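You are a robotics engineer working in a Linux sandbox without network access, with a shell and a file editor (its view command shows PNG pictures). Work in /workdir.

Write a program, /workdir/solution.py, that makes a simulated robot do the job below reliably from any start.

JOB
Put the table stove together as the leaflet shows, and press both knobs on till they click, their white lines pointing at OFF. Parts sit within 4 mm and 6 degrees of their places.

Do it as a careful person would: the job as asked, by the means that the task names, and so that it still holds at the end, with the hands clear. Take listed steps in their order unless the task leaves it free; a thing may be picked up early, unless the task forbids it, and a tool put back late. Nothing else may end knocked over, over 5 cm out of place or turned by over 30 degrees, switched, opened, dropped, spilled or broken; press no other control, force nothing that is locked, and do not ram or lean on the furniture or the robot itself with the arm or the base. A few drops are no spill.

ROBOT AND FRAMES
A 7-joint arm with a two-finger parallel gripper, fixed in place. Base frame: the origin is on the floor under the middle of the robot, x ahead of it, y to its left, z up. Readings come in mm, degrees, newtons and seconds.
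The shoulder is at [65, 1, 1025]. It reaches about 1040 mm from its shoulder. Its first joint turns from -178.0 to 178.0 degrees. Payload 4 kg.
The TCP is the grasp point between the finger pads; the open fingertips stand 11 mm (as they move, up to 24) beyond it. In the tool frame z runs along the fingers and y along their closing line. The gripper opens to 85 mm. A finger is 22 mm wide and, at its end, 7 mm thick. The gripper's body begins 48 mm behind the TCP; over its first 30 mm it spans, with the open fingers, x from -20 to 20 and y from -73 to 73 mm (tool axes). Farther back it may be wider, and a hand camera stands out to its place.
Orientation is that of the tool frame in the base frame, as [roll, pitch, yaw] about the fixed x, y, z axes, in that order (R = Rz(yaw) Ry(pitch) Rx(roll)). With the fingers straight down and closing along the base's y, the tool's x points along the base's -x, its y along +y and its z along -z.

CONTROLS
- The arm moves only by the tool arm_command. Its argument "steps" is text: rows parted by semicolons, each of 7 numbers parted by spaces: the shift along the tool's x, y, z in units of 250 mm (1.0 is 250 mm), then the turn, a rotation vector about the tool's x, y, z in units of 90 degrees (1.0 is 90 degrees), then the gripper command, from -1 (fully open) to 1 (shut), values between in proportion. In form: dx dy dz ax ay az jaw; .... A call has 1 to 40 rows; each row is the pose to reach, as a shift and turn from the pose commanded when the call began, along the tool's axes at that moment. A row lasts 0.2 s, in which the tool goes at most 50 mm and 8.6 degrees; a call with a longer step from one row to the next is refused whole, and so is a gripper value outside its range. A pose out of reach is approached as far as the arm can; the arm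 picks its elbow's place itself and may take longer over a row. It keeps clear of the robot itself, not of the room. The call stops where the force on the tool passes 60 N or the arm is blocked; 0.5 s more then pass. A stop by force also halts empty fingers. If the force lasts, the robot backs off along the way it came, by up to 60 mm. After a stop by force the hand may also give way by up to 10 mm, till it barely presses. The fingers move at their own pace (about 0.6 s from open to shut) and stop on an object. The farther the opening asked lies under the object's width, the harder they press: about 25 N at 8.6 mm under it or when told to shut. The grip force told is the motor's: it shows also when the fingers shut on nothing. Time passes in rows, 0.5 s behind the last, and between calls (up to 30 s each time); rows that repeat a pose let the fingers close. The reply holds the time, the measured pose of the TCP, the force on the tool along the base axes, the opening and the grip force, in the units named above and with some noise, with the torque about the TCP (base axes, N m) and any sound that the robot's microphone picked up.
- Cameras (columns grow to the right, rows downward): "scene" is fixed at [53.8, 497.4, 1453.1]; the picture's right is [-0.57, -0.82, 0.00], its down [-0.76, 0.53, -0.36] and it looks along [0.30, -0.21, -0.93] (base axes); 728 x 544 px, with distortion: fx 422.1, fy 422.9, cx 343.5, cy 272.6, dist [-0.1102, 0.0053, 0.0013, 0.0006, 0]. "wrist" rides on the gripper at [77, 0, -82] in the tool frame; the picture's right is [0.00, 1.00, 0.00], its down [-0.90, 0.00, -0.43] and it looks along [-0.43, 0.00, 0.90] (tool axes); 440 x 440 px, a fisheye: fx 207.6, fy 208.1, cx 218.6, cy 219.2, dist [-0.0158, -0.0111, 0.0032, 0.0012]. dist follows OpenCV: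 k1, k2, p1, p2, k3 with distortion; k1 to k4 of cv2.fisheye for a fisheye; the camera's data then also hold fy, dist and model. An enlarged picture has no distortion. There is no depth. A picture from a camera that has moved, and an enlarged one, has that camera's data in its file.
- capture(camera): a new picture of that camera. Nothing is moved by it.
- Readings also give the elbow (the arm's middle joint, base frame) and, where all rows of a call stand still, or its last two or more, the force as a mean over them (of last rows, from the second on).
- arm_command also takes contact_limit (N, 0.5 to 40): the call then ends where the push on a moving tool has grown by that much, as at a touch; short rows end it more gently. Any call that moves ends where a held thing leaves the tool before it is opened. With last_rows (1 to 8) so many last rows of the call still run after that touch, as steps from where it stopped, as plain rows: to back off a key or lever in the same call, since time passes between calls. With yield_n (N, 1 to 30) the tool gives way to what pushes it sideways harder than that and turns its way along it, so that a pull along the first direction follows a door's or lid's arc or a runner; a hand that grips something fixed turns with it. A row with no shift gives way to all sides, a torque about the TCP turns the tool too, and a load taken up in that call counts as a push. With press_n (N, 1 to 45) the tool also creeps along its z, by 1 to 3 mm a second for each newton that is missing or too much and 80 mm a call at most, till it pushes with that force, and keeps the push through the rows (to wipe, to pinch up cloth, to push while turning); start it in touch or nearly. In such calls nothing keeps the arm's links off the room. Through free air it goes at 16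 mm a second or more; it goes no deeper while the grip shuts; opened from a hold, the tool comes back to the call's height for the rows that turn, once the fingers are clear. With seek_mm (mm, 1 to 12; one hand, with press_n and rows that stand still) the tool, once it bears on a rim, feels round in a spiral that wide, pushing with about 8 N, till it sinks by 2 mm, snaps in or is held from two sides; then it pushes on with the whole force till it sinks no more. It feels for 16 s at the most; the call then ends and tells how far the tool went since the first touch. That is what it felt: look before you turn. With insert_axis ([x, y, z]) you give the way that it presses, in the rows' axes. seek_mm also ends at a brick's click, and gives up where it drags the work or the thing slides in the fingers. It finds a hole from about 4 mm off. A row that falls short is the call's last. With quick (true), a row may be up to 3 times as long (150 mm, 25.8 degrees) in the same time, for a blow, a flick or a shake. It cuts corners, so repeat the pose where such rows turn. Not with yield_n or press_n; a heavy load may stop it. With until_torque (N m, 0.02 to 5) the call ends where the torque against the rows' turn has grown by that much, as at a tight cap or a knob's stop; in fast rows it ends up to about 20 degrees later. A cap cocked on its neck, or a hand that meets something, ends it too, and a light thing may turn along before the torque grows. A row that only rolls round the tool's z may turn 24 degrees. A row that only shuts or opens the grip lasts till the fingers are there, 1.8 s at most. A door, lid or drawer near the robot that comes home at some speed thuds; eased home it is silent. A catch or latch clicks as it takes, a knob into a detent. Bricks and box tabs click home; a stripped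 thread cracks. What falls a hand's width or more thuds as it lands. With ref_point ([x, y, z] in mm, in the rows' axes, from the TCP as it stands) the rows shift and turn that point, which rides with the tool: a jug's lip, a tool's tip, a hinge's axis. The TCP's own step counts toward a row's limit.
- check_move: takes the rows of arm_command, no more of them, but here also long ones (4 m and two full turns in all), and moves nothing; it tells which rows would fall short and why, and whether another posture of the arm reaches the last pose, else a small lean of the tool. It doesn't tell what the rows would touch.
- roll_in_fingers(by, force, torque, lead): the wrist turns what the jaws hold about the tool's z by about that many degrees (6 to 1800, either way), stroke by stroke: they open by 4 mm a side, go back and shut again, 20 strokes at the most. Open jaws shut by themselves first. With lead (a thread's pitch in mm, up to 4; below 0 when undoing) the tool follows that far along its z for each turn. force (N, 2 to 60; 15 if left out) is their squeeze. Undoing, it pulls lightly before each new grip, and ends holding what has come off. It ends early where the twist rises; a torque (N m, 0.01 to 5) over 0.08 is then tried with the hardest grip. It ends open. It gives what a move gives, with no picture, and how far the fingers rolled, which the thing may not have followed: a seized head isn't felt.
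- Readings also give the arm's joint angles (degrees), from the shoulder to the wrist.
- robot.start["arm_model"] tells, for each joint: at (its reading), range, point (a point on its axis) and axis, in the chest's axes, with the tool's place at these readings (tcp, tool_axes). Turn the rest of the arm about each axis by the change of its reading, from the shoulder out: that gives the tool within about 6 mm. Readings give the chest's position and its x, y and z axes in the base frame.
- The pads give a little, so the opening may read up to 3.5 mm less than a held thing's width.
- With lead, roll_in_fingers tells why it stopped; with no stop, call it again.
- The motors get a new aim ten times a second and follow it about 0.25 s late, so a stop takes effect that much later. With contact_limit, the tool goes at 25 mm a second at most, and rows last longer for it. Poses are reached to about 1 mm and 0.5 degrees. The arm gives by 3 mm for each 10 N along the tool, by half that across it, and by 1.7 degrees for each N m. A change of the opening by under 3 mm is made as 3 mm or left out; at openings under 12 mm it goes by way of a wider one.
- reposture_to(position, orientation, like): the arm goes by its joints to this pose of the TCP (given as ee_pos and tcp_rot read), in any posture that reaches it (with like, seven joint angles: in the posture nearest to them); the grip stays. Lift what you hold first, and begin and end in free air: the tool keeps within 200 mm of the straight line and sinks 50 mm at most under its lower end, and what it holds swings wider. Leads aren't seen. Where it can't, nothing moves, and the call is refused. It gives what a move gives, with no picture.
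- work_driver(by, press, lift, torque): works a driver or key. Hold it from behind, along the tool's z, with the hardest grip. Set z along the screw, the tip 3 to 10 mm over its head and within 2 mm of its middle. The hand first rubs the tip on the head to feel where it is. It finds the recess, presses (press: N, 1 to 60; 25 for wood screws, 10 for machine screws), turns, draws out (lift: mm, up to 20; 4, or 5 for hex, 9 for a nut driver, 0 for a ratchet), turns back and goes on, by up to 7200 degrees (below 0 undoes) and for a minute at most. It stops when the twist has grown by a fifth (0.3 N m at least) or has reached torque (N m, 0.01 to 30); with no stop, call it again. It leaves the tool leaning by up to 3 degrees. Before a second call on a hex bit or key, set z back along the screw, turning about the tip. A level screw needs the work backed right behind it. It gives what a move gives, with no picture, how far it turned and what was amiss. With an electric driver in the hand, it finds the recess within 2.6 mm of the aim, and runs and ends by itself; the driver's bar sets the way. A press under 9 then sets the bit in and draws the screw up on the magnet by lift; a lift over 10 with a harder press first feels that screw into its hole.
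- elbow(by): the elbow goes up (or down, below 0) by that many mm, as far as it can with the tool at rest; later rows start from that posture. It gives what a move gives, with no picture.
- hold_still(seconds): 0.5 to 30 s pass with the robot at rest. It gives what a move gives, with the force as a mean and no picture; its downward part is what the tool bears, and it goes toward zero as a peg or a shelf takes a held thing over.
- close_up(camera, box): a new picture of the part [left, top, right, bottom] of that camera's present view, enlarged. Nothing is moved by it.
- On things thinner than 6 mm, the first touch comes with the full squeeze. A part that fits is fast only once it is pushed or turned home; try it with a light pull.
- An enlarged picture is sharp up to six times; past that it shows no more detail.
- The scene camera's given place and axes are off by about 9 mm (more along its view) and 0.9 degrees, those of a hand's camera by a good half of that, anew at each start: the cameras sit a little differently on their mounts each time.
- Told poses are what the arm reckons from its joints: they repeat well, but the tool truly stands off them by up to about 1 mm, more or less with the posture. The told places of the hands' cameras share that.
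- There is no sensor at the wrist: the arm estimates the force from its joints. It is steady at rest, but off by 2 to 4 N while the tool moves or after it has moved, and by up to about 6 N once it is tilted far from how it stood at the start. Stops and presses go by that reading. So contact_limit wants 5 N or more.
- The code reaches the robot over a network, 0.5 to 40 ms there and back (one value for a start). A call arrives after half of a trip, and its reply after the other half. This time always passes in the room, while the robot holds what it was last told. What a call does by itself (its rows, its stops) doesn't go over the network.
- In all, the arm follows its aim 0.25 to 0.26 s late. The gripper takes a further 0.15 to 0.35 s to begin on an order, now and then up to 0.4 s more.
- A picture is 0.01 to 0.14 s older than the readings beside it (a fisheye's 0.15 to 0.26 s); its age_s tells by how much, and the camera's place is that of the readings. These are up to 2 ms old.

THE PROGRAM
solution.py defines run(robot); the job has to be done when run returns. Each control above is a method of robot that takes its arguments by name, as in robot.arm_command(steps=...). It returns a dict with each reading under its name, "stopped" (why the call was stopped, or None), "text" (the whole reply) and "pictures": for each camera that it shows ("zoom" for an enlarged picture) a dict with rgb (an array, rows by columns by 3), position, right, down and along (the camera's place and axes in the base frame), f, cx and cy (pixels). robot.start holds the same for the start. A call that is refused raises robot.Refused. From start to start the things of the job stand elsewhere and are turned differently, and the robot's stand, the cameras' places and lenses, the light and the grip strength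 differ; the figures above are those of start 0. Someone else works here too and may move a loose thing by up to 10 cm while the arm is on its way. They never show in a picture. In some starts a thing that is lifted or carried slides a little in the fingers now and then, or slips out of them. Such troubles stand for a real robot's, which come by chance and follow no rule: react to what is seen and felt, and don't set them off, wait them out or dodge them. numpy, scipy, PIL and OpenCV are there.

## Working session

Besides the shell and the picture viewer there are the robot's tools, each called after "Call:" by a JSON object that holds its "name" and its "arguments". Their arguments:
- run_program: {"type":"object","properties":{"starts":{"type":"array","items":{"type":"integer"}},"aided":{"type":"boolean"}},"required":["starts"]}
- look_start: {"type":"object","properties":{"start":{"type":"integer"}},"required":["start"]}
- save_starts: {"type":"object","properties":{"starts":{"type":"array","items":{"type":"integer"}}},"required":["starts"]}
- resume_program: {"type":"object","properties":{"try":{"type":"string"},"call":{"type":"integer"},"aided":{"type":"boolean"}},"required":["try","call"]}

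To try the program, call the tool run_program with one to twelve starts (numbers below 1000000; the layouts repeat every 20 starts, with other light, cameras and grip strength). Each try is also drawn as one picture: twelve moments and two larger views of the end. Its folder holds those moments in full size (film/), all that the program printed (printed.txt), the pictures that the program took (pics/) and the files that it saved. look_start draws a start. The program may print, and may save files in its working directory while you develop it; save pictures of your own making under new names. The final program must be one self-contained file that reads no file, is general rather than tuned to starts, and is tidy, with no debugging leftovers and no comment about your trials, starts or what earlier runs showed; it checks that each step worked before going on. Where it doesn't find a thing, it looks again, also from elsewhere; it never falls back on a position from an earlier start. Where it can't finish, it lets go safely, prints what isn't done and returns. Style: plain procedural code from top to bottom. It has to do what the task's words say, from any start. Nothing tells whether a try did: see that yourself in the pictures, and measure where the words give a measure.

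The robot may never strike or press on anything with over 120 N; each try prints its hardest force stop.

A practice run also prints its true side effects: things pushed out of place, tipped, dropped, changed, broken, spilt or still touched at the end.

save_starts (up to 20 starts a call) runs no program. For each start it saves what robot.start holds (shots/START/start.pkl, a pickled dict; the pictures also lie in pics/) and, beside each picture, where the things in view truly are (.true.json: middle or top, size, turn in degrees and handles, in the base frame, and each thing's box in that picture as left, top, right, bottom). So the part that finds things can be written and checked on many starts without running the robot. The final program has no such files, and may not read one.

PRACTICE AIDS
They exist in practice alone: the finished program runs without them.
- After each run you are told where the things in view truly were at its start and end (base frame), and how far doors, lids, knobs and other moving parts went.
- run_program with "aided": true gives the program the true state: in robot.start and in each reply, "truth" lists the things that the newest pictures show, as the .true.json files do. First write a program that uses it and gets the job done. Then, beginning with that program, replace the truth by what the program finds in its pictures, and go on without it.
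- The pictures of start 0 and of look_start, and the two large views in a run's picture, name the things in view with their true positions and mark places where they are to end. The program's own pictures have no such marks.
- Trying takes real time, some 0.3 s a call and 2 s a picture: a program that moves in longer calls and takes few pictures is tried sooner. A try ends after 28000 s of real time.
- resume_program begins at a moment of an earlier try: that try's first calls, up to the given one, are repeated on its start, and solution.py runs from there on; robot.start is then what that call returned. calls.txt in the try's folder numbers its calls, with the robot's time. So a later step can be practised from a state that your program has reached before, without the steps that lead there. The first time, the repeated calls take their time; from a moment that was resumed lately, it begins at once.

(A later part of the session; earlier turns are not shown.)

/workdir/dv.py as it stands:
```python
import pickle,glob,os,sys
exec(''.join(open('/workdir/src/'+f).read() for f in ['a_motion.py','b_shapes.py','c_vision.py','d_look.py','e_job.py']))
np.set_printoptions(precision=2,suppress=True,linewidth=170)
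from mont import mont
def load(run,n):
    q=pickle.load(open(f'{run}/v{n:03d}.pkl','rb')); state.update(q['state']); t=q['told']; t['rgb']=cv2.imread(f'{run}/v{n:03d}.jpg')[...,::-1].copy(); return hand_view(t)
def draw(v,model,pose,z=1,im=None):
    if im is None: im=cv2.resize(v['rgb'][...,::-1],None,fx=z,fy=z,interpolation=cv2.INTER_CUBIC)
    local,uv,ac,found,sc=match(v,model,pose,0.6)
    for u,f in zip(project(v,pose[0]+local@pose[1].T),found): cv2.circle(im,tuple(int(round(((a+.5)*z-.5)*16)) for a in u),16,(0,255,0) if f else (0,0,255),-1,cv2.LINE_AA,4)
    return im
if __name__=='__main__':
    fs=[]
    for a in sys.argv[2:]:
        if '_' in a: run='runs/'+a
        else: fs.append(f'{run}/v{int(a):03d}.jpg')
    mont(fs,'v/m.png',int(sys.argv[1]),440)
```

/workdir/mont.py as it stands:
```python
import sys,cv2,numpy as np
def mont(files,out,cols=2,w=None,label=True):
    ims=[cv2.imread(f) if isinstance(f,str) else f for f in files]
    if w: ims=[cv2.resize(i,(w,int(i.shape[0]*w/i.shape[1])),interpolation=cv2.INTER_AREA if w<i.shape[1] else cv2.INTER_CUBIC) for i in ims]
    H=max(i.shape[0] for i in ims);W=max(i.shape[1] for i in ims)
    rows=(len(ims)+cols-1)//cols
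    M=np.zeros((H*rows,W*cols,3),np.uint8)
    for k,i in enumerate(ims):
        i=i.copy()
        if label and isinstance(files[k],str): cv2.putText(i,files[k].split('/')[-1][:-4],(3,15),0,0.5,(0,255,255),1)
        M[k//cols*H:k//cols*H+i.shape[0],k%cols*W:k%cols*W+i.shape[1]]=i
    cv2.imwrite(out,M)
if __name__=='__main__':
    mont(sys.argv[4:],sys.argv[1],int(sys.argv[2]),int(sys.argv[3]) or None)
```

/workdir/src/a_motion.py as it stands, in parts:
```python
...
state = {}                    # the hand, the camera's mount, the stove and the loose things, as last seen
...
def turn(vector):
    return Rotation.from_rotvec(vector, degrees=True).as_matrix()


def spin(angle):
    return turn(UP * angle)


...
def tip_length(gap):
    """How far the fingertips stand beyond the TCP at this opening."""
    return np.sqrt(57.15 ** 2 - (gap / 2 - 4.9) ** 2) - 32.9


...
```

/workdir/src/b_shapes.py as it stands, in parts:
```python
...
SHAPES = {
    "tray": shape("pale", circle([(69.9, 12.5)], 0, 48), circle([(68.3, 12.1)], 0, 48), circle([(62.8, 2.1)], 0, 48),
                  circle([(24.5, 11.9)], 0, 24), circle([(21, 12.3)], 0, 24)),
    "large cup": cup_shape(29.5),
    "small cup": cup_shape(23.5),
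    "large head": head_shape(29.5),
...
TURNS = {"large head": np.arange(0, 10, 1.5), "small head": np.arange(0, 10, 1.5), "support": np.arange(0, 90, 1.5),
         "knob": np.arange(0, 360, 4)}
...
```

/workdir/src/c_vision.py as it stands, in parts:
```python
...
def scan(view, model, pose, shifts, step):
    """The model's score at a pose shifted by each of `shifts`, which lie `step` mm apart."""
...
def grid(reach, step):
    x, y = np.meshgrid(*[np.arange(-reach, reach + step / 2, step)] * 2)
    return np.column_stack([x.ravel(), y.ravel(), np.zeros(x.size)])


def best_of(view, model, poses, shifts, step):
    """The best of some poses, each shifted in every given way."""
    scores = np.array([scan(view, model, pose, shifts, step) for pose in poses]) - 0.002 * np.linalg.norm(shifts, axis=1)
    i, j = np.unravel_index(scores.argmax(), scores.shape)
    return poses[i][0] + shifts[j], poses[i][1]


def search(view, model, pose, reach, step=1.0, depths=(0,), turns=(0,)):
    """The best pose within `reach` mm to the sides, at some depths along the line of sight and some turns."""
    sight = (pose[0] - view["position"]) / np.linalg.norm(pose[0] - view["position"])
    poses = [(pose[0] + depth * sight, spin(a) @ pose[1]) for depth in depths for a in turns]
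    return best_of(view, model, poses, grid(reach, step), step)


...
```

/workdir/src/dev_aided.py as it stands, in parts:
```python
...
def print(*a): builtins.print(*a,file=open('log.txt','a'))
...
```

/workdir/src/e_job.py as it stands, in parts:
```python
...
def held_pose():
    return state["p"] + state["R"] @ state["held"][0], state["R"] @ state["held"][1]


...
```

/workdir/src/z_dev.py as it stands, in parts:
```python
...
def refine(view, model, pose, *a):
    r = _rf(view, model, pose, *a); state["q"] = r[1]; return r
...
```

```bash
cd /workdir; ls runs/013_start29 | grep -v '^v[0-9]' ; cat runs/013_start29/printed.txt | head; grep -n "fit_part" runs/013_start29/log.txt; sed -n '/> fit_part (support (135/,/fit_part  ->/p' runs/013_start29/log.txt | cut -c1-200; grep -h "STOP\|SHORT\|UNWOUND\|feel_for\|False\|put_back" runs/013_*/log.txt | cut -c1-200
```

```text
calls.txt
film
film.png
joints.txt
log.txt
pics
printed.txt
solution.py
The stove is put together, with both knobs at OFF.
9:[60 p26] > fit_part (tray (-135.00 29.70) 2)
23:[95 p33] fit_part  -> True 
24:[95 p33] > fit_part (tray (135.00 29.70) 1)
38:[129 p40] fit_part  -> True 
39:[129 p40] > fit_part (large cup (-135.00 29.70) 1)
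53:[162 p47] fit_part  -> True 
54:[162 p47] > fit_part (small cup (135.00 29.70) 1)
68:[196 p54] fit_part  -> True 
69:[196 p54] > fit_part (large head (-135.00 29.70) 1)
83:[230 p61] fit_part  -> True 
84:[230 p61] > fit_part (small head (135.00 29.70) 1)
104:[272 p72] fit_part  -> True 
105:[272 p72] > fit_part (cap (-135.00 29.70) 1)
119:[302 p79] fit_part  -> True 
120:[302 p79] > fit_part (support (-135.00 29.70) 2)
134:[334 p86] fit_part  -> True 
135:[334 p86] > fit_part (support (135.00 29.70) 1)
155:[386 p99] fit_part  -> True 
156:[386 p99] > fit_part (knob (-45.00 -95.30) 2)
175:[432 p106] fit_part  -> True 
176:[432 p106] > fit_part (knob (45.00 -95.30) 1)
195:[477 p113] fit_part  -> True 
[334 p86] > fit_part (support (135.00 29.70) 1)
 [337 p87] look_around  -> None knob[449, 265]0.76 knob[381, 311]0.68
 [340 p88] look_around  -> None knob[449, 265]0.76 knob[381, 311]0.68
 [343 p89] look_around  -> None knob[381, 313]0.82 knob[449, 265]0.72
 [346 p90] look_around  -> None knob[381, 313]0.82 knob[450, 265]0.74
 [349 p91] look_around  -> None knob[381, 313]0.82 knob[450, 265]0.74 support[967, 196]0.70
 [349 p91] plan_grip  -> (12.00 33 -0.96) 
 [353 p92] look_around  -> None knob[381, 313]0.82 knob[450, 265]0.74 support[969, 195]0.72
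 [354 p93] measure (support [967.3 195.7 738.7]y12.0t0.0 12) -> ([968.7 195.5 738.2]y13.1t0.1 0.67) 
 [354 p93] plan_grip  -> (13.10 33 -0.96) 
  [358 p94] measure (support [968.7 195.5 738.2]y13.1t0.1 4) -> ([968.9 195.4 738.2]y13.1t0.2 0.68) 
  [368 p95] check_hold  -> True [13.4 -0.9 92.7] tilt [ 0. -0.  0.] q 0.67 gap 4.7
 [368 p95] take  -> True 
  [372 p96] check_hold  -> True [11.6 -1.1 91.7] tilt [0.1 2.1 0. ] q 0.72 gap 4.7
  [373 p97] measure (tray [676.8 390.7 808.7]y-46.0t0.0 6) -> ([677.2 390.7 809.2]y-46.0t0.0 0.77) 
  [379 p97] lower  -> -2.23 [677.5 390.4 807. ] F[ 2.3 -1.4  2.2]
 [379 p97] set_in_place  -> True 
  [383 p98] measure (support [676.8 390.7 808.7]y-1.0t0.0 8) -> ([680.8 389.8 809. ]y-1.1t0.1 0.77) 
  [386 p99] measure (support [676.8 390.7 808.7]y-1.0t0.0 8) -> ([680.2 389.9 809. ]y-0.9t0.3 0.83) 
 [386 p99] inspect  -> <support [680.2 389.9 809. ]y-0.9t0.3 s0.83> 
[386 p99] fit_part  -> True 
 [406 p95] SHORT [403.9 454.7 915.6] [403.5 455.  909.1] [58.1, 50.0, 16.1, 56.0, -14.0, 85.9, 0.3] joints allow a turn about the tool's z of: [190.0, -200.0]
 [453 p102] SHORT [467.8 391.6 913.9] [467.6 391.7 906.1] [51.8, 51.2, 19.6, 55.1, -13.8, 87.7, 9.3] joints allow a turn about the tool's z of: [200.0, -190.0]
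 [210 p57] take  -> False 
 [421 p100] SHORT [316.4 457.9 912.4] [316.8 458.2 905.7] [55.9, 29.7, -9.1, 96.4, 10.7, 42.5, -19.8] joints allow a turn about the tool's z of: [220.0, -240.0]
 [466 p107] SHORT [386.1 400.8 912.3] [386.2 401.2 905.8] [40.2, 29.9, -15.0, 96.6, 10.5, 43.7, -8.6] joints allow a turn about the tool's z of: [230.0, -230.0]
   [201 p54] STOP stopped in row 3: it sank and bears again, or is held from two sides; the commanded pose is now the measured one  [555.7 442.6 849.7] [ 0.6 -1.2  1.1] 46.8
  [201 p54] feel_for_seat  -> None [555.6 441.4 812.1] F[ 0.6 -1.2  1.1]
   [403 p97] STOP stopped in row 3: it sank and bears again, or is held from two sides; the commanded pose is now the measured one  [348.6 511.5 849.4] [ 0.8 -1.8  2. ] 12.8
  [403 p97] feel_for_seat  -> None [347.1 507.7 812.8] F[ 0.8 -1.8  2. ]
 [414 p97] SHORT [348.6 511.1 912.3] [347.4 511.3 905.7] [64.3, 53.7, 13.1, 48.7, -11.7, 89.9, -16.2] joints allow a turn about the tool's z of: [170.0, -210.0]
 [459 p104] SHORT [396.7 432.9 912.7] [396.8 432.6 905. ] [61.2, 31.9, 11.7, 92.4, -5.1, 44.0, -11.1] joints allow a turn about the tool's z of: [210.0, -240.0]
 [415 p99] SHORT [346.9 405.6 912.8] [347.3 406.  906.7] [55.4, 40.3, 3.0, 75.2, -3.2, 75.6, -7.3] joints allow a turn about the tool's z of: [210.0, -230.0]
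 [461 p106] SHORT [404.6 336.3 911.2] [405.3 337.4 904.8] [47.5, 24.6, 4.2, 104.9, -2.3, 38.6, 3.1] joints allow a turn about the tool's z of: [230.0, -230.0]
[3 p0] SHORT [ 610.6  452.1 1050. ] [ 560.3  285.8 1048.3] [175.4, -51.6, 95.7, 65.4, 56.3, 93.6, -27.6] out of reach, approached as far as the arm can: row 1 (row 1: joint 1 at its end (1 is at the s
 [7 p2] SHORT [ 560.2  285.8 1068.9] [ 560.3  285.4 1053.9] [175.6, -51.3, 95.7, 64.6, 56.1, 94.3, -27.1] out of reach, approached as far as the arm can: row 1 (row 1: joint 1 at its end (1 is at the 
 [8 p2] UNWOUND [175.4, -51.6, 95.8, 65.4, 56.3, 93.6, -27.6] [42.5, 43.0, 12.3, 38.8, -8.6, 98.8, 12.8]
 [408 p94] SHORT [691.6 483.3 912.7] [693.6 486.3 902.4] [39.4, 71.8, 31.8, 10.8, -33.0, 82.7, 14.0] joints allow a turn about the tool's z of: [190.0, -160.0]
 [456 p101] SHORT [624.3 542.1 909.7] [625.9 542.8 892.6] [51.4, 61.5, 28.9, 39.4, -30.9, 63.4, 15.8] joints allow a turn about the tool's z of: [200.0, -170.0]
 [31 p15] UNWOUND [75.8, 53.2, 60.3, 70.4, -35.6, 76.0, -67.4] [47.3, 40.4, 12.1, 43.9, -7.7, 96.3, 5.3]
 [430 p105] SHORT [458.6 429.3 911.6] [458.1 430.7 903.2] [62.0, 37.7, 24.2, 84.1, -18.6, 50.0, 10.3] joints allow a turn about the tool's z of: [210.0, -220.0]
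 [475 p112] SHORT [526.9 370.8 911.6] [526.9 369.8 903.9] [46.4, 56.1, 21.9, 45.2, -15.1, 92.2, 13.5] joints allow a turn about the tool's z of: [200.0, -180.0]
 [402 p95] SHORT [331.5 414.7 911.3] [332.  414.5 905.3] [64.1, 25.7, 7.9, 103.3, -1.0, 38.5, -12.7] joints allow a turn about the tool's z of: [220.0, -240.0]
 [454 p105] SHORT [395.9 351.8 911.7] [396.4 352.5 905.7] [65.1, 26.0, 25.5, 104.9, -16.8, 40.1, 12.8] joints allow a turn about the tool's z of: [230.0, -230.0]
 [31 p15] UNWOUND [89.3, 57.4, 61.5, 61.2, -38.0, 83.2, -83.3] [59.7, 44.2, 3.0, 36.1, -2.2, 99.7, -11.6]
 [252 p66] take  -> False 
  [415 p100] SHORT [386.5 598.7 922.3] [384.6 585.6 922.2] [59.0, 73.6, -30.1, 2.0, 26.0, 111.3, 152.6] out of reach, approached as far as the arm can: row 5 (row 5: joint 4 at its end (1 is at the sh
 [415 p100] set_in_place  -> False 
 [423 p100] put_back  -> None 
 [472 p108] SHORT [340.9 550.1 911. ] [340.5 550.9 900.2] [61.7, 40.9, -5.0, 76.0, 8.2, 51.8, -23.8] joints allow a turn about the tool's z of: [190.0, -230.0]
 [530 p118] SHORT [412.4 495.3 912.5] [412.  494.8 902.7] [56.6, 58.2, 9.2, 39.4, -8.3, 94.5, -4.2] joints allow a turn about the tool's z of: [180.0, -190.0]
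```

View /workdir/runs/013_start29/film.png

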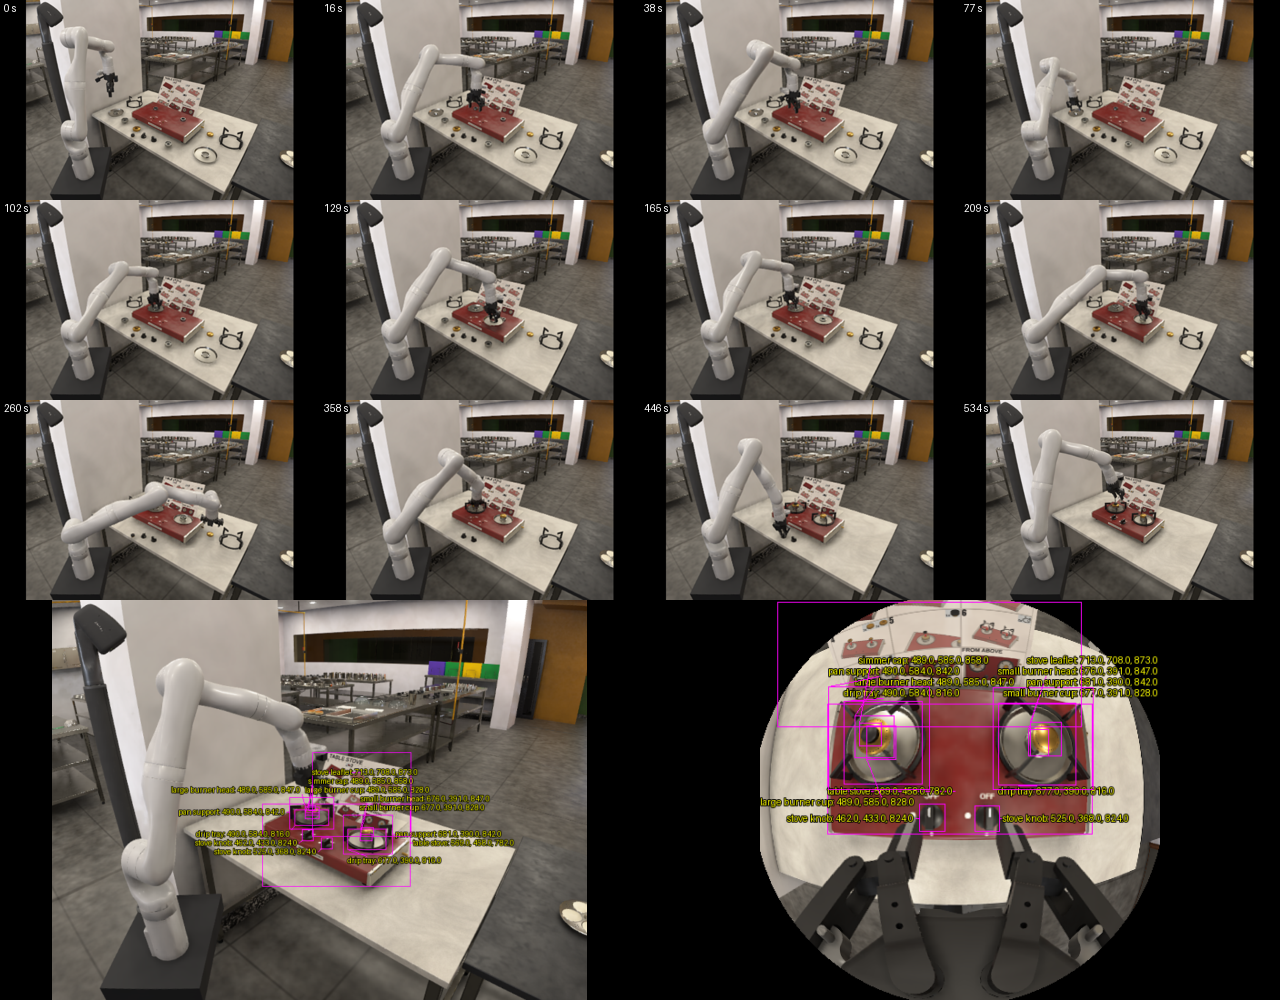

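```bash
cd /workdir && grep -h -B3 -A1 "press_home" runs/013_start25/log.txt runs/013_start20/log.txt | cut -c1-170; echo; grep -B7 "take  -> False" runs/013_*/log.txt | cut -c12-200; head -12 runs/013_start25/joints.txt; echo; grep -B8 -A3 "feel_for_seat" runs/013_start22/log.txt | cut -c1-170; sed -n 398,412p runs/013_start25/calls.txt | cut -c1-250
```

```text
  [383 p94] measure (dots [697.4 487.5 809.2]y137.3t0.0 6) -> ([697.4 487.2 809. ]y137.3t0.0 1.00) 
  [390 p94] lower  -> -1.70 [696.8 486.4 808.3] F[0.3 1.  1.6]
   [405 p94] text  : snap [691.9 483.8 847.9] [-10.8  -8.   18.2] 12.8
  [406 p94] press_home  -> True [696.7 486.7 804. ] F[-10.5  -7.3  15.3]
 [406 p94] set_in_place  -> True 
--
  [433 p101] measure (dots [631.3 548.5 809.2]y137.3t0.0 6) -> ([631.2 548.1 809.7]y137.3t0.0 1.00) 
  [439 p101] lower  -> -0.64 [631.8 548.5 810.1] F[-0.9 -0.8  5.4]
   [453 p101] text  : snap [624.4 542.1 844.7] [-9.1 -9.  24.7] 12.8
  [454 p101] press_home  -> True [631.3 548.3 808.7] F[-6.1 -6.4 20.2]
 [454 p101] set_in_place  -> True 
--
  [388 p95] measure (dots [400.4 451.4 810.4]y-45.6t0.0 6) -> ([400.2 451.3 810.6]y-45.6t0.0 1.00) 
  [394 p95] lower  -> 1.55 [400.  451.6 813.1] F[ 1.6 -1.9  3.6]
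   [403 p95] text  : snap [403.9 454.7 850.6] [-2.7 -7.9 21.4] 13.2
  [404 p95] press_home  -> True [400.2 451.5 811.6] F[-1.4 -6.2 14.9]
 [404 p95] set_in_place  -> True 
--
  [434 p102] measure (dots [463.4 387.1 810.4]y-45.6t0.0 6) -> ([463.3 386.7 810.6]y-45.6t0.0 1.00) 
  [440 p102] lower  -> 1.29 [463.4 386.7 812.9] F[-0.2 -0.9  4.2]
   [450 p102] text  : snap [467.9 391.7 848.9] [-7.6 -6.1 26.7] 12.8
  [451 p102] press_home  -> True [463.  386.5 811.5] F[-3.4 -3.1 16.2]
 [451 p102] set_in_place  -> True 

art21/log.txt-[199 p54] fit_part  -> True 
art21/log.txt-[199 p54] > fit_part (large head (-135.00 29.70) 1)
art21/log.txt- [199 p54] plan_grip  -> (80.37 0 66.27) 
art21/log.txt- [204 p55] look_around  -> None cap[280, 330]0.84 small head[401, 235]0.77 knob[208, 383]0.76 support[756, 250]0.76 large head[123, 427]0.73 knob[344, 289]0.72 support[192, 82
art21/log.txt- [205 p56] measure (large head [126.1 424.1 739.7]y0.0t0.0 12) -> ([123.1 425.  739.7]y3.3t0.1 0.98) 
art21/log.txt- [205 p56] plan_grip  -> (80.37 0 66.27) 
art21/log.txt-  [209 p57] measure (large head [123.1 425.  739.7]y3.3t0.1 4) -> ([124.6 429.2 742.2]y3.3t0.1 0.00) 
art21/log.txt: [210 p57] take  -> False 

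art54/log.txt-[242 p63] fit_part  -> True 
art54/log.txt-[242 p63] > fit_part (small head (135.00 29.70) 1)
art54/log.txt- [242 p63] plan_grip  -> (31.42 9 46.15) 
art54/log.txt- [246 p64] look_around  -> None cap[92, 612]0.85 support[163, 873]0.77 knob[376, 403]0.76 small head[601, 250]0.75 support[885, 325]0.71 knob[394, 286]0.67
art54/log.txt- [247 p65] measure (small head [600.4 249.8 739.4]y0.0t0.0 12) -> ([600.2 248.7 739.5]y1.1t0.1 1.00) 
art54/log.txt- [247 p65] plan_grip  -> (31.42 9 46.15) 
art54/log.txt-  [251 p66] measure (small head [600.2 248.7 739.5]y1.1t0.1 4) -> ([601.8 249.  742.3]y3.1t0.1 0.00) 
art54/log.txt: [252 p66] take  -> False 
2 [175.4, -45.9, 107.0, 66.1, 45.8, 87.8, -18.7] [ 557.1  280.1 1047.4]
3 [175.4, -51.6, 95.7, 65.4, 56.3, 93.6, -27.6] [ 560.3  285.8 1048.3]
7 [175.6, -51.3, 95.7, 64.6, 56.1, 94.3, -27.1] [ 560.3  285.4 1053.9]
9 [49.9, 31.1, 20.9, 93.7, -29.0, 35.2, 34.2] [532.5 378.1 934.2]
14 [16.0, 30.1, -26.1, 111.3, -47.3, -5.0, 61.8] [536.5 386.1 941.9]
19 [52.3, 45.8, 29.7, 62.8, -19.4, 80.5, 21.8] [508.1 353.4 931.1]
20 [51.6, 47.3, 28.7, 64.3, -20.1, 78.2, 21.9] [508.2 352.9 907.1]
25 [51.4, 46.2, 28.7, 62.3, -19.4, 81.1, 21.3] [507.9 353.1 928.8]
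26 [68.3, 50.5, 54.3, 66.6, -30.4, 76.3, -63.9] [518.7 372.5 929.4]
27 [68.2, 51.5, 53.4, 68.6, -30.9, 73.4, -63.0] [519.7 370.9 909. ]
32 [67.9, 50.3, 53.6, 66.7, -29.8, 76.0, -63.4] [519.5 370.7 928.7]
33 [38.0, 41.9, 10.1, 67.8, -17.3, 69.3, 82.7] [529.1 364.7 929. ]

  [175 p50] measure (small cup [541.8 132.5 739.7]y0.0t0.2 4) -> ([542.2 132.8 739.9]y2.0t0.2 0.98) 
  [186 p51] check_hold  -> True [-0.7  0.6 38. ] tilt [ 0.1  0.2 -0. ] q 0.97 gap 46.8
 [186 p51] take  -> True 
  [190 p52] check_hold  -> True [-1.1  1.1 37.6] tilt [-0.3 -0.2  0. ] q 0.95 gap 46.8
  [191 p53] measure (small tube [555.3 440.7 810.1]y-52.5t0.0 6) -> ([556.7 441.7 815.7]y-52.5t0.0 1.00) 
  [198 p53] lower  -> 4.08 [556.  441.4 821.8] F[ 0.1 -1.5 -0.3]
  [200 p54] check_hold  -> True [-1.1  1.  37.6] tilt [ 0.3 -0.1 -0. ] q 0.98 gap 46.8
   [201 p54] STOP stopped in row 3: it sank and bears again, or is held from two sides; the commanded pose is now the measured one  [555.7 442.6 849.7] [ 0.6 -1.2  1.1] 4
  [201 p54] feel_for_seat  -> None [555.6 441.4 812.1] F[ 0.6 -1.2  1.1]
 [201 p54] set_in_place  -> True 
  [205 p55] measure (small cup [555.3 440.7 812.1]y-52.5t0.0 8) -> ([555.6 441.4 811.6]y-49.5t0.3 0.97) 
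 [205 p55] inspect  -> <small cup [555.6 441.4 811.6]y-49.5t0.3 s0.97> 
--
  [378 p93] measure (knob [260.5 345.8 739.7]y-62.9t0.1 4) -> ([260.4 345.7 740.1]y-62.8t0.3 0.93) 
  [388 p94] check_hold  -> True [ 3.4 -1.  36.2] tilt [ 0.6 -1.  -0.1] q 0.92 gap 13.2
 [388 p94] take  -> True 
  [392 p95] check_hold  -> True [-0.7  0.2 43.7] tilt [ 1.3 -1.3 -0.3] q 0.75 gap 12.8
  [393 p96] measure (dots [346.7 507.6 810.1]y-52.5t0.0 6) -> ([346.3 507.1 809.8]y-52.5t0.0 1.00) 
  [400 p96] lower  -> 7.65 [345.8 507.4 818.5] F[-1.1 -0.5  0.9]
  [402 p97] check_hold  -> True [ 3.7  0.8 36.6] tilt [-0.7  1.1  0.2] q 0.92 gap 12.8
   [403 p97] STOP stopped in row 3: it sank and bears again, or is held from two sides; the commanded pose is now the measured one  [348.6 511.5 849.4] [ 0.8 -1.8  2. ] 1
  [403 p97] feel_for_seat  -> None [347.1 507.7 812.8] F[ 0.8 -1.8  2. ]
   [411 p97] text  : snap [348.4 511.2 847.5] [-1.2 -6.6 16. ] 13.2
  [412 p97] press_home  -> True [346.8 507.4 810.9] F[-0.3 -6.2 12.3]
 [412 p97] set_in_place  -> True 
398 464.4 s arm_command
399 465.5 s arm_command
400 466.6 s arm_command
401 467.7 s arm_command
402 468.9 s arm_command
403 470.0 s arm_command
404 471.1 s arm_command
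405 472.2 s arm_command
406 473.1 s arm_command
407 476.1 s arm_command
408 478.2 s arm_command
409 479.2 s hold_still
410 479.2 s close_up
411 481.0 s arm_command
412 484.7 s arm_command
```

```bash
cd /workdir && python3 dv.py 3 013_start29 94 95 96 97 98 99
```

```text
(no output)
```

View /workdir/v/m.png

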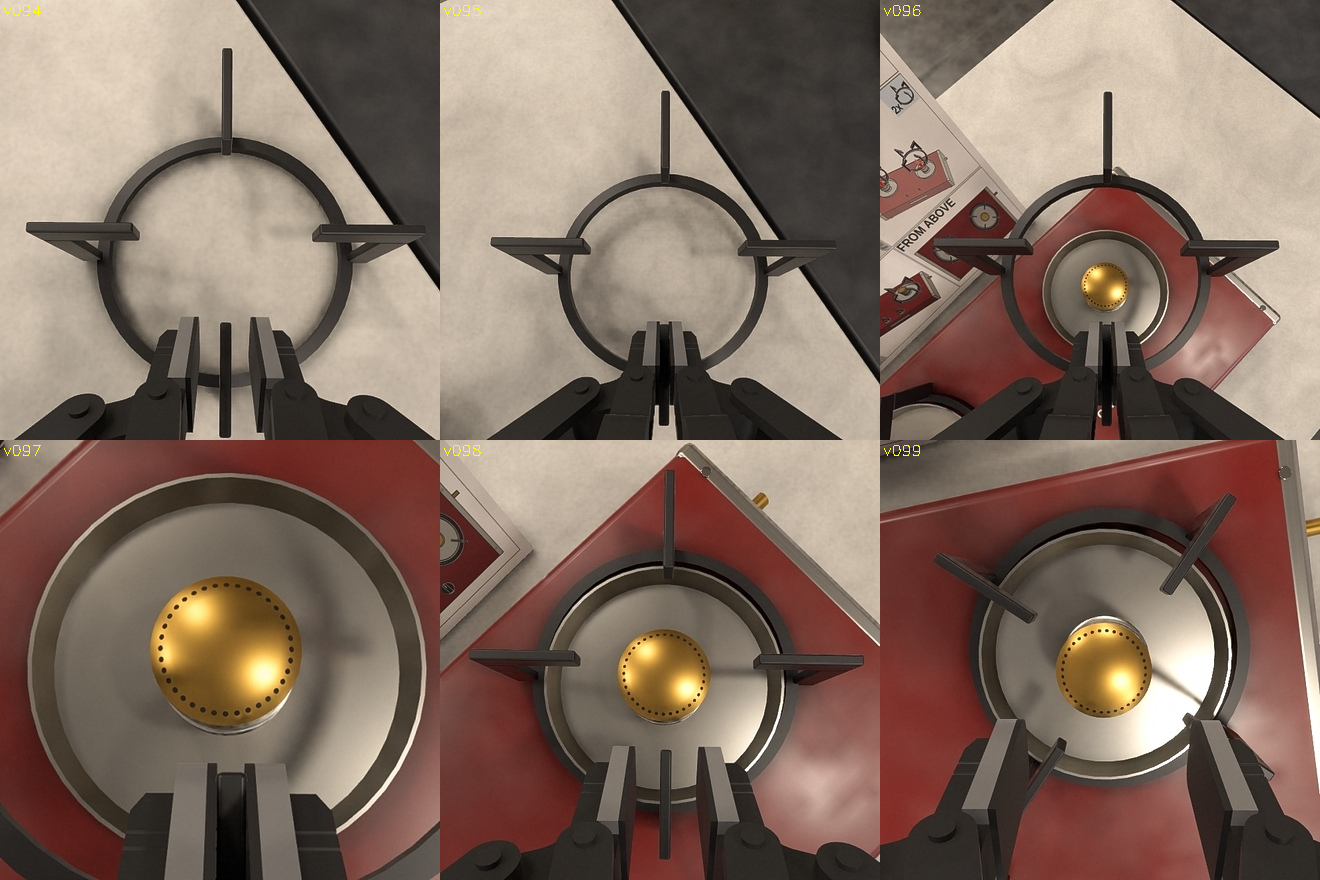

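```bash
cd /workdir && for d in runs/013_*; do python3 - $d <<'E'
import sys,re,numpy as np
q=np.array([eval(re.search(r'\[.*?\]',l).group()) for l in open(sys.argv[1]+'/joints.txt')])
print(sys.argv[1][-7:], 'min',q.min(0).round(), 'max',q.max(0).round())
E
done
cat > t_h2.py <<'E'
from dv import *
import re
def cases(pat='runs/013_*'):
    for run in sorted(glob.glob(pat)):
        kind=None; first=False
        for l in open(run+'/log.txt'):
            m=re.search(r'> fit_part \((.*?) \(',l)
            if m: kind=m.group(1)
            if 'plan_grip' in l: first=True
            m=re.search(r'p(\d+)\] check_hold  -> True',l)
            if m: yield run,int(m.group(1)),kind,first; first=False
if __name__=='__main__':
  for run,n,kind,first in cases():
    v=load(run,n); (p,R),axes=held_pose(),state['R']
    pads = state["p"] + axes[:, 2] * (tip_length(state["gap"]) - 6)
    swings = [turn(axes[:, 1] * a) for a in ((0,) if kind == "cap" else range(-12, 13, 2))]
    poses = [(pads + swing @ (p - pads), swing @ R @ spin(a)) for swing in swings for a in (-2.5, 0, 2.5)]
    ps = best_of(v, SHAPES[kind], poses, grid(7, 0.7) @ axes.T[[0, 2, 1]], 0.7)
    slack = (3, 2, 3, 1, 1 if kind == "cap" else 4, 3 if kind in TURNS else 1e-3)
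    out=[]; big=False
    for s in ((p,R),ps):
        (p2,R2),q=refine(v,SHAPES[kind],s,slack,axes)
        d=(p2-p)@axes; t=np.degrees(np.cross(R[:,2],R2[:,2])@axes)
        sc=scan(v,SHAPES[kind],(p2,R2),np.zeros((1,3)),0.3)[0]
        out.append(f'{d} t{t[1]:5.1f} q{q:.2f} s{sc:.2f}'); big|=np.linalg.norm(d)>(2 if first else 1) or abs(t[1])>1.5
    if big or kind=='support': print(run[-2:],n,kind[:10].ljust(10),'F' if first else ' ',' | '.join(out))
E
python3 t_h2.py
```

```text
start20 min [ 13.   5. -39.  12. -25.  -8. -89.] max [ 96.  71.  46. 123.  27.  91. 140.]
start21 min [  2.   9. -20.   6. -24.  -8. -78.] max [102.  67.  53. 126.  27. 108. 150.]
start22 min [  13.    7.  -32.   16.  -55.    0. -100.] max [112.  69.  45. 124.  21.  94. 128.]
start23 min [  2.   6. -22.  20. -36. -12. -82.] max [ 98.  68.  48. 134.  26.  90. 149.]
start25 min [ 10. -52. -26.   1. -47.  -5. -64.] max [176.  73. 107. 119.  56. 103. 175.]
start29 min [  7.   9. -28.  16. -50.  -8. -72.] max [ 96.  76.  62. 128.  19.  99. 152.]
start44 min [  4.   5. -21.  12. -22. -13. -84.] max [ 98.  71.  50. 140.  25.  92. 148.]
start54 min [   7.   13.  -37.    2.  -51.   -3. -138.] max [107.  74.  63. 114.  41. 111. 153.]
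20 73 cap          [-0.82  0.77 -0.42] t  0.0 q0.92 s0.72 | [-0.83  0.77 -0.41] t  0.0 q0.92 s0.72
20 79 support    F [ 0.16 -0.67 -0.27] t  0.0 q0.72 s0.63 | [ 0.15 -0.68 -0.26] t  0.0 q0.72 s0.63
20 80 support      [-0.24  0.2   0.14] t  0.0 q0.75 s0.62 | [-0.24  0.2   0.14] t  0.0 q0.75 s0.62
20 86 support    F [-0.29  0.36 -0.02] t  0.0 q0.73 s0.62 | [-0.27  0.34  0.02] t -0.0 q0.73 s0.62
20 87 support      [ 0.18  0.33 -0.19] t -0.1 q0.74 s0.61 | [ 0.17  0.33 -0.19] t -0.1 q0.73 s0.61
20 94 knob         [-0.99  1.73  3.  ] t -0.6 q0.94 s0.79 | [-1.11  1.72  3.44] t -0.2 q0.94 s0.79
20 101 knob         [-0.58  1.44 -4.61] t -7.4 q0.83 s0.67 | [-2.03  1.34  1.69] t  1.0 q0.93 s0.80
21 84 support    F [-0.33  0.86  0.43] t -0.1 q0.86 s0.70 | [-0.35  0.85  0.43] t -0.1 q0.85 s0.70
21 85 support      [-0.12 -0.59  0.12] t  0.1 q0.83 s0.65 | [-0.1  -0.62  0.13] t  0.1 q0.83 s0.65
21 91 support    F [-0.05 -0.07 -0.44] t -0.4 q0.66 s0.55 | [-0.79  0.01 -0.7 ] t  0.8 q0.64 s0.53
21 92 support      [-0.9   0.79 -0.36] t -1.7 q0.46 s0.33 | [-2.26 -0.51  3.48] t -4.0 q0.74 s0.56
22 30 tray       F [ 0.08  1.49 -0.02] t -0.1 q0.93 s0.67 | [-0.31  0.52  1.29] t -2.8 q0.66 s0.51
22 31 tray         [ 0.75  0.47 -1.24] t  3.0 q0.96 s0.75 | [ 0.63  0.49 -1.14] t  2.9 q0.98 s0.77
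22 59 large head F [0.16 1.37 0.02] t  0.1 q0.92 s0.57 | [ 3.27  0.69 -2.8 ] t  3.5 q0.55 s0.29
22 60 large head   [0.41 1.33 0.16] t -0.0 q0.91 s0.57 | [-0.78  1.02  1.26] t -1.5 q0.69 s0.38
22 66 small head F [-0.14  0.74 -0.14] t -0.1 q0.88 s0.46 | [ 3.83  0.5  -3.91] t  3.0 q0.49 s0.23
22 80 support    F [-0.31  0.55 -0.43] t  0.2 q0.72 s0.61 | [-0.31  0.55 -0.43] t  0.2 q0.72 s0.61
22 81 support      [0.58 0.03 0.55] t -0.1 q0.67 s0.54 | [0.65 0.07 0.62] t -0.1 q0.69 s0.55
22 87 support    F [-0.31  0.22 -0.28] t -0.2 q0.77 s0.65 | [-0.31  0.22 -0.29] t -0.2 q0.77 s0.65
22 88 support      [-0.64  0.87 -0.06] t -0.1 q0.73 s0.61 | [-0.64  0.86 -0.09] t -0.1 q0.73 s0.60
22 95 knob         [0.18 2.71 0.05] t  0.7 q0.62 s0.38 | [-3.83  1.24  6.93] t -1.5 q0.73 s0.55
22 97 knob         [ 1.95  0.23 -3.65] t -1.9 q0.68 s0.52 | [ 4.37  0.59 -7.07] t  1.4 q0.93 s0.71
23 44 large cup  F [-0.19 -1.45 -0.22] t -0.3 q0.94 s0.67 | [-2.98 -1.55  2.15] t -2.4 q0.90 s0.58
23 45 large cup    [ 2.22  0.15 -1.73] t  1.8 q0.97 s0.72 | [ 2.34  0.17 -1.82] t  2.0 q0.97 s0.72
23 62 large head F [ 0.   -1.09 -0.06] t -0.2 q0.84 s0.46 | [-1.9  -1.2  -3.02] t -7.3 q0.70 s0.34
23 63 large head   [ 2.26 -0.01  4.06] t  8.9 q0.69 s0.39 | [ 2.72 -0.05  4.42] t 10.3 q0.83 s0.46
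23 69 small head F [ 0.03 -0.87 -0.21] t  0.1 q0.83 s0.44 | [ 3.14 -0.17 -3.61] t  2.0 q0.51 s0.20
23 70 small head   [ 0.26 -1.46  0.2 ] t  0.5 q0.82 s0.42 | [ 7.15  0.17 -3.83] t  9.8 q0.44 s0.18
23 83 support    F [ 0.13 -1.24 -0.66] t -0.0 q0.60 s0.57 | [ 0.11 -1.64 -0.65] t -0.0 q0.75 s0.61
23 84 support      [0.61 0.51 0.83] t -0.2 q0.76 s0.61 | [0.62 0.5  0.84] t -0.2 q0.75 s0.61
23 90 support    F [ 0.02 -1.05  0.07] t -0.1 q0.57 s0.56 | [ 0.28 -1.26  0.11] t -0.5 q0.54 s0.52
23 91 support      [-0.68  0.61 -0.41] t -0.1 q0.80 s0.61 | [-0.69  0.58 -0.39] t -0.1 q0.81 s0.61
23 98 knob         [ 0.94 -0.71  0.31] t  0.2 q0.95 s0.82 | [ 1.04 -0.71 -0.17] t -0.3 q0.93 s0.82
23 105 knob         [-0.68  0.37 -0.84] t -0.4 q0.96 s0.86 | [-0.41  0.33 -1.64] t -0.9 q0.98 s0.86
25 44 large cup    [ 1.34  0.1  -0.28] t  0.3 q0.95 s0.68 | [ 1.4   0.12 -0.31] t  0.4 q0.95 s0.68
25 78 support    F [-0.14  0.7   0.  ] t -0.1 q0.72 s0.63 | [-0.13  0.71  0.03] t -0.1 q0.72 s0.63
25 79 support      [-0.35 -0.    0.16] t -0.4 q0.73 s0.54 | [-0.36 -0.    0.19] t -0.3 q0.70 s0.54
25 85 support    F [-0.27  0.47 -0.1 ] t -0.0 q0.67 s0.63 | [-0.27  0.47 -0.1 ] t -0.0 q0.67 s0.63
25 86 support      [0.55 0.64 0.05] t -0.1 q0.66 s0.60 | [0.55 0.64 0.05] t -0.1 q0.66 s0.60
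25 93 knob         [ 0.44  1.33 -0.58] t -0.4 q0.95 s0.70 | [-1.43  1.11  3.39] t  2.6 q0.87 s0.71
25 99 knob       F [ 1.99  1.03 -1.69] t  0.5 q0.95 s0.73 | [-0.8   0.7   4.06] t  4.5 q0.91 s0.72
25 100 knob         [ 2.01  0.29 -5.25] t -3.5 q0.93 s0.71 | [ 2.08  0.3  -5.36] t -3.6 q0.93 s0.71
29 31 tray         [-0.37 -1.08  0.1 ] t -0.2 q0.95 s0.71 | [-0.43 -1.11  0.17] t -0.2 q0.95 s0.73
29 70 small head   [-0.04 -0.72 -0.47] t -0.3 q0.98 s0.64 | [ 0.46 -0.44 -6.15] t-13.7 q0.42 s0.20
29 83 support    F [ 0.23 -0.7  -0.03] t  0.0 q0.69 s0.61 | [ 0.24 -0.7  -0.03] t  0.0 q0.69 s0.61
29 84 support      [-1.5   1.03  0.31] t -1.2 q0.63 s0.55 | [-1.81  0.65  0.39] t -0.6 q0.67 s0.54
29 95 support    F [ 0.43 -0.68  0.08] t  0.1 q0.68 s0.59 | [ 0.43 -0.68  0.06] t  0.1 q0.68 s0.59
29 96 support      [-0.09 -0.24 -0.29] t -0.5 q0.74 s0.54 | [-0.61  0.37 -0.18] t  0.3 q0.70 s0.56
29 111 knob         [1.41 0.69 0.19] t  0.2 q0.92 s0.81 | [ 1.51  0.64 -0.3 ] t -0.2 q0.92 s0.81
44 31 tray         [-0.51  0.8  -0.42] t -0.5 q0.97 s0.70 | [-0.51  0.81 -0.36] t -0.3 q0.92 s0.70
44 79 support    F [-0.55 -1.35  0.3 ] t -0.0 q0.77 s0.62 | [-0.55 -1.34  0.33] t -0.0 q0.76 s0.62
44 80 support      [ 0.31  0.42 -0.21] t -0.0 q0.79 s0.60 | [ 0.3   0.42 -0.23] t -0.0 q0.79 s0.60
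44 86 support    F [0.13 0.73 0.91] t  0.1 q0.78 s0.60 | [0.1  0.72 0.83] t  0.1 q0.78 s0.60
44 87 support      [ 0.16  0.37 -1.12] t -0.0 q0.79 s0.55 | [ 0.15  0.42 -1.18] t -0.0 q0.79 s0.55
44 104 knob         [-2.79  0.25  0.1 ] t -3.3 q0.91 s0.73 | [-2.17  0.3  -0.99] t -0.4 q0.98 s0.87
54 60 large head F [ 0.79 -0.91  0.06] t  0.5 q0.83 s0.49 | [ 4.24 -0.06 -3.16] t  5.5 q0.52 s0.25
54 61 large head   [-1.48  0.13  1.  ] t -1.8 q0.95 s0.63 | [-1.49  0.14  1.  ] t -1.9 q0.95 s0.63
54 86 support    F [-0.05 -0.98 -0.01] t -0.3 q0.71 s0.62 | [-0.05 -0.98 -0.01] t -0.3 q0.71 s0.62
54 87 support      [-0.45  0.41  0.04] t -0.2 q0.74 s0.63 | [-0.45  0.43  0.07] t -0.2 q0.75 s0.63
54 93 support    F [ 0.01 -0.47  0.23] t  0.1 q0.71 s0.62 | [ 0.01 -0.47  0.23] t  0.1 q0.71 s0.62
54 94 support      [-0.51  0.87  0.03] t -0.9 q0.60 s0.50 | [-0.52  0.86  0.04] t -0.9 q0.61 s0.50
54 100 knob       F [ 0.28  0.07 -1.57] t -1.7 q0.93 s0.71 | [ 3.02  0.23 -3.16] t  1.4 q0.91 s0.74
54 107 knob         [-5.02 -0.72  4.18] t -2.9 q0.89 s0.69 | [-2.12 -0.63 -1.41] t -0.8 q0.96 s0.86
54 117 knob         [-3.36 -0.41 -0.18] t -5.4 q0.75 s0.61 | [-2.49 -0.42 -0.25] t -0.5 q0.92 s0.79
```

```bash
cd /workdir && python3 - <<'E'
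import re,glob,numpy as np,collections
D=collections.defaultdict(list)
for f in sorted(glob.glob('runs/013_*/log.txt')):
    for l in open(f):
        m=re.search(r'measure \((.*?) \[(.*?)\]y.*? (\d+)\) -> \(\[(.*?)\]y.*? ([\d.]+)\)',l)
        if m and m.group(3) in('6','8'):
            a,b=[np.array(m.group(k).split(),float) for k in (2,4)]
            D[m.group(1),m.group(3)].append([*(b-a),float(m.group(5))])
np.set_printoptions(precision=2,suppress=True,linewidth=170)
for k,v in D.items():
    v=np.array(v); print(k,len(v),'mean',v.mean(0),'sd',v.std(0),'zrange',v[:,2].min().round(1),v[:,2].max().round(1),'qmin',v[:,3].min())
E
grep -h "calibrate" runs/013_*/log.txt | cut -c1-150;  grep -h "] lower" runs/013_*/log.txt | awk '{printf "%s ", $5}'
```

```text
('large tube', '6') 16 mean [-0.01 -0.07  0.89  0.95] sd [0.27 0.41 2.17 0.06] zrange -1.1 5.1 qmin 0.81
('tray', '8') 16 mean [ 0.15  0.03 -0.14  0.94] sd [0.44 0.48 0.17 0.03] zrange -0.4 0.3 qmin 0.85
('small tube', '6') 16 mean [0.3  0.31 2.   0.98] sd [0.63 0.55 2.87 0.03] zrange -0.8 6.7 qmin 0.89
('large cup', '8') 8 mean [-0.1  -0.05 -0.28  0.95] sd [0.32 0.38 0.16 0.01] zrange -0.5 0.1 qmin 0.94
('small cup', '8') 8 mean [0.26 0.4  0.04 0.97] sd [0.54 0.3  0.55 0.01] zrange -0.5 1.3 qmin 0.96
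('large cup', '6') 8 mean [-0.04 -0.01 -0.22  0.95] sd [0.35 0.55 0.2  0.02] zrange -0.5 0.0 qmin 0.92
('large head', '8') 8 mean [ 0.06  0.21 -0.    0.99] sd [0.42 0.61 0.19 0.01] zrange -0.4 0.2 qmin 0.98
('small cup', '6') 8 mean [ 0.21  0.36 -0.18  0.95] sd [0.39 0.21 0.15 0.02] zrange -0.5 0.0 qmin 0.92
('small head', '8') 8 mean [0.19 0.4  0.11 0.99] sd [0.7  0.38 0.15 0.  ] zrange -0.2 0.3 qmin 0.98
('large head', '6') 8 mean [0.04 0.23 0.06 0.99] sd [0.44 0.56 0.28 0.01] zrange -0.4 0.5 qmin 0.98
('cap', '8') 8 mean [ 0.34  0.11 -0.68  0.99] sd [0.52 0.7  0.23 0.01] zrange -1.0 -0.3 qmin 0.98
('tray', '6') 16 mean [0.17 0.01 0.05 0.79] sd [0.43 0.47 0.23 0.02] zrange -0.2 0.5 qmin 0.74
('support', '8') 17 mean [ 0.65  0.34 -0.21  0.76] sd [1.24 0.69 0.28 0.05] zrange -0.6 0.3 qmin 0.65
('dots', '6') 16 mean [-0.12 -0.21  0.09  1.  ] sd [0.11 0.22 0.35 0.  ] zrange -0.5 0.9 qmin 1.0
('knob', '8') 16 mean [-0.07 -0.27 -0.37  0.93] sd [0.18 0.13 0.53 0.  ] zrange -1.0 0.6 qmin 0.93
[44 p21] calibrate () -> True [500.  485.9 810.4]y-45.6t0.0 [3.72, -2.35, -5.14, -0.09, 0.03, 0.05]
[44 p21] calibrate () -> True [415.6 506.4 809.7]y-39.6t0.0 [1.84, -6.26, 13.53, 0.63, -0.3, 0.74]
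[45 p21] calibrate () -> True [449.7 529.8 810.1]y-52.5t0.0 [1.77, -6.27, -0.42, 0.44, 0.21, -0.43]
[44 p21] calibrate () -> True [443.5 439.4 809.5]y-45.4t0.0 [-1.4, 4.78, 1.64, 0.52, -0.38, -0.34]
[46 p20] calibrate () -> True [599.7 448.  809.2]y137.3t0.0 [4.24, -4.94, -0.93, 0.01, -0.37, -0.15]
[44 p21] calibrate () -> True [561.6 467.1 808.7]y-46.0t0.0 [-1.12, 4.74, -2.32, -0.48, 0.33, -0.39]
[44 p21] calibrate () -> True [435.9 452.2 809.4]y-46.1t0.0 [-1.41, 3.87, -3.29, 0.16, -0.39, 0.05]
[44 p21] calibrate () -> True [440.3 590.4 809.4]y-43.6t0.0 [3.58, -1.24, -1.51, 0.21, -0.13, 0.25]
0.46 -0.15 0.79 -3.38 0.71 0.43 -0.50 -0.71 -0.26 1.55 1.29 -0.02 0.12 -4.45 -4.78 0.27 -0.07 0.22 -0.17 0.43 1.78 0.78 0.02 -0.05 -4.26 4.08 -0.67 0.09 -0.45 -0.16 0.17 7.65 1.35 0.17 0.11 -0.13 -0.73 0.22 0.62 -0.33 -0.21 -0.06 1.14 1.14 0.42 0.01 -3.25 -5.11 0.76 0.75 -0.77 -0.08 -0.21 -1.70 -0.64 0.63 0.84 -2.53 -5.34 0.13 0.25 0.01 0.16 -2.23 0.41 2.02 0.50 -0.05 -1.39 -5.67 -0.00 0.47 -0.28 0.08 -0.04 1.44 1.27 0.34 0.39 -4.19 -2.77 0.36 0.30 -0.72 -0.52 -0.35 0.99 1.87 
```

```bash
cd /workdir && cat ds.py t_hand.py; cat t_sup.py | head -50
```

```text
import pickle,glob,os,sys,json
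exec(''.join(open('/workdir/src/'+f).read() for f in ['a_motion.py','b_shapes.py','c_vision.py']))
np.set_printoptions(precision=2,suppress=True,linewidth=170)
from mont import mont
state['camera axes']=np.column_stack([[0,1,0],[-0.9022,0,-0.4312],[-0.4312,0,0.9022]]); state['camera at']=np.array([76.2,-0.3,-81.9]); state['shoulder']=np.array([60.,0,1025])
RUNS=sorted(glob.glob('/workdir/runs/009_*')+glob.glob('/workdir/runs/010_*'))
NAME={'drip tray':'tray','large burner cup':'large cup','small burner cup':'small cup','large burner head':'large head','small burner head':'small head','simmer cap':'cap','pan support':'support','stove knob':'knob'}
YAW={'support':45,'knob':90}
def files(run,pat): return sorted(glob.glob(f'{run}/[0-9]*_{pat}.pkl'))
def load(f,mount=None):
    run=os.path.dirname(f); q=pickle.load(open(f,'rb')); pics=[p for p in sorted(glob.glob(run+'/pics/*.png')) if '/000_' not in p]
    q['rgb']=cv2.imread(pics[q['n']-1])[...,::-1].copy()
    if mount is None: mount=np.load(run+'/cal.npy')[:6] if os.path.exists(run+'/cal.npy') else np.zeros(6)
    if os.path.exists(run+'/cal.npy'): c=np.load(run+'/cal.npy'); state['stove']=(c[6:9],spin(c[9]))
    state['mount']=mount; state['gap']=q['gap']; v=hand_view(q); v['file']=f; return v
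def true(v,kind): return [(np.array([t['centre'][0],t['centre'][1],t['foot_top_z'][0]],float),spin(t['yaw']+YAW.get(kind,0)),t['tilt']) for t in v['truth'] if NAME.get(t['name'])==kind]
def draw(v,model,pose,z=1):
    im=cv2.resize(v['rgb'][...,::-1],None,fx=z,fy=z,interpolation=cv2.INTER_CUBIC); local,uv,ac,found,sc=match(v,model,pose,0.6)
    for u,f in zip(project(v,pose[0]+local@pose[1].T),found): cv2.circle(im,tuple(int(round(((a+.5)*z-.5)*16)) for a in u),16,(0,255,0) if f else (0,0,255),-1,cv2.LINE_AA,4)
    return im
from ds import *
import sys
INV={v:k for k,v in NAME.items()}
for kind in sys.argv[1].split(','):
    m=SHAPES[kind]; E=[]
    for run in RUNS:
      for tag in ('lift','over'):
        for f in files(run,tag+'_'+INV[kind].replace(' ','_')):
            v=load(f); T=true(v,kind)
            if not T: continue
            c,H=v['hand']; p,R,tilt=min(T,key=lambda t:np.linalg.norm(t[0]-c))
            if np.linalg.norm((p-c))>120: continue
            poses=[(p+H@[dx,0,dz],turn(H[:,1]*a)@R) for dx in (0,) for dz in (0,) for a in (0,)]
            pose=search(v,m,(p,R),3,0.7,depths=(-2,0,2),turns=np.arange(0,10,1.5) if 'head' in kind else (0,))
            pose,q=refine(v,m,pose,np.array([3,3,3,1,4,3 if kind in YAW or 'head' in kind else 1e-3]),H)
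            t=np.degrees(np.cross(UP,pose[1][:,2])@H); e=[*((pose[0]-p)@H),*t[:2],q]
            if tilt>1: print('  ',f[-45:],tilt,np.array(e))
            else: E.append(e)
    E=np.array(E); print(kind,len(E),np.median(E,0),E.std(0),'max tilt',abs(E[:,3:5]).max(0))
from ds import *
def arm(a,n=8): return [line(a+90,2.4,(-86,-45),(56,63.3),1,n),line(a-90,2.4,(45,86),(56,63.3),1,n),line(a,89.9,(-1,1),(63.3,),1,3),line(a+180,-42,(-1,1),(56,63.3),1,3)]
M={'outer':shape('red',SUPPORT_RING[0],*[e for a in (0,90,180,270) for e in arm(a)]),'now':SHAPES['support']}
for name,m in M.items():
  for tag in ('near','last','lift','over','done'):
    E=[]
    for run in RUNS:
        for f in files(run,tag+'_pan_support'):
            v=load(f); c=v['hand'][0]; p,R,tilt=min(true(v,'support'),key=lambda t:np.linalg.norm(t[0]-c))
            if np.linalg.norm((p-c)[:2])>120 or tilt>1: continue
            pose=search(v,m,(p,R),2.1,0.7,depths=(-3,0,3)); pose,q=refine(v,m,pose,(4,4,2,3,3,3))
            e=spin(-heading_of(v['hand'][1]))@(pose[0]-p); E.append([*e,np.degrees(np.arccos(pose[1][2,2])),q])
    E=np.array(E); print(name,tag,np.median(E,0),E.std(0),abs(E).max(0)[2:4],E[:,4].min().round(2))
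```

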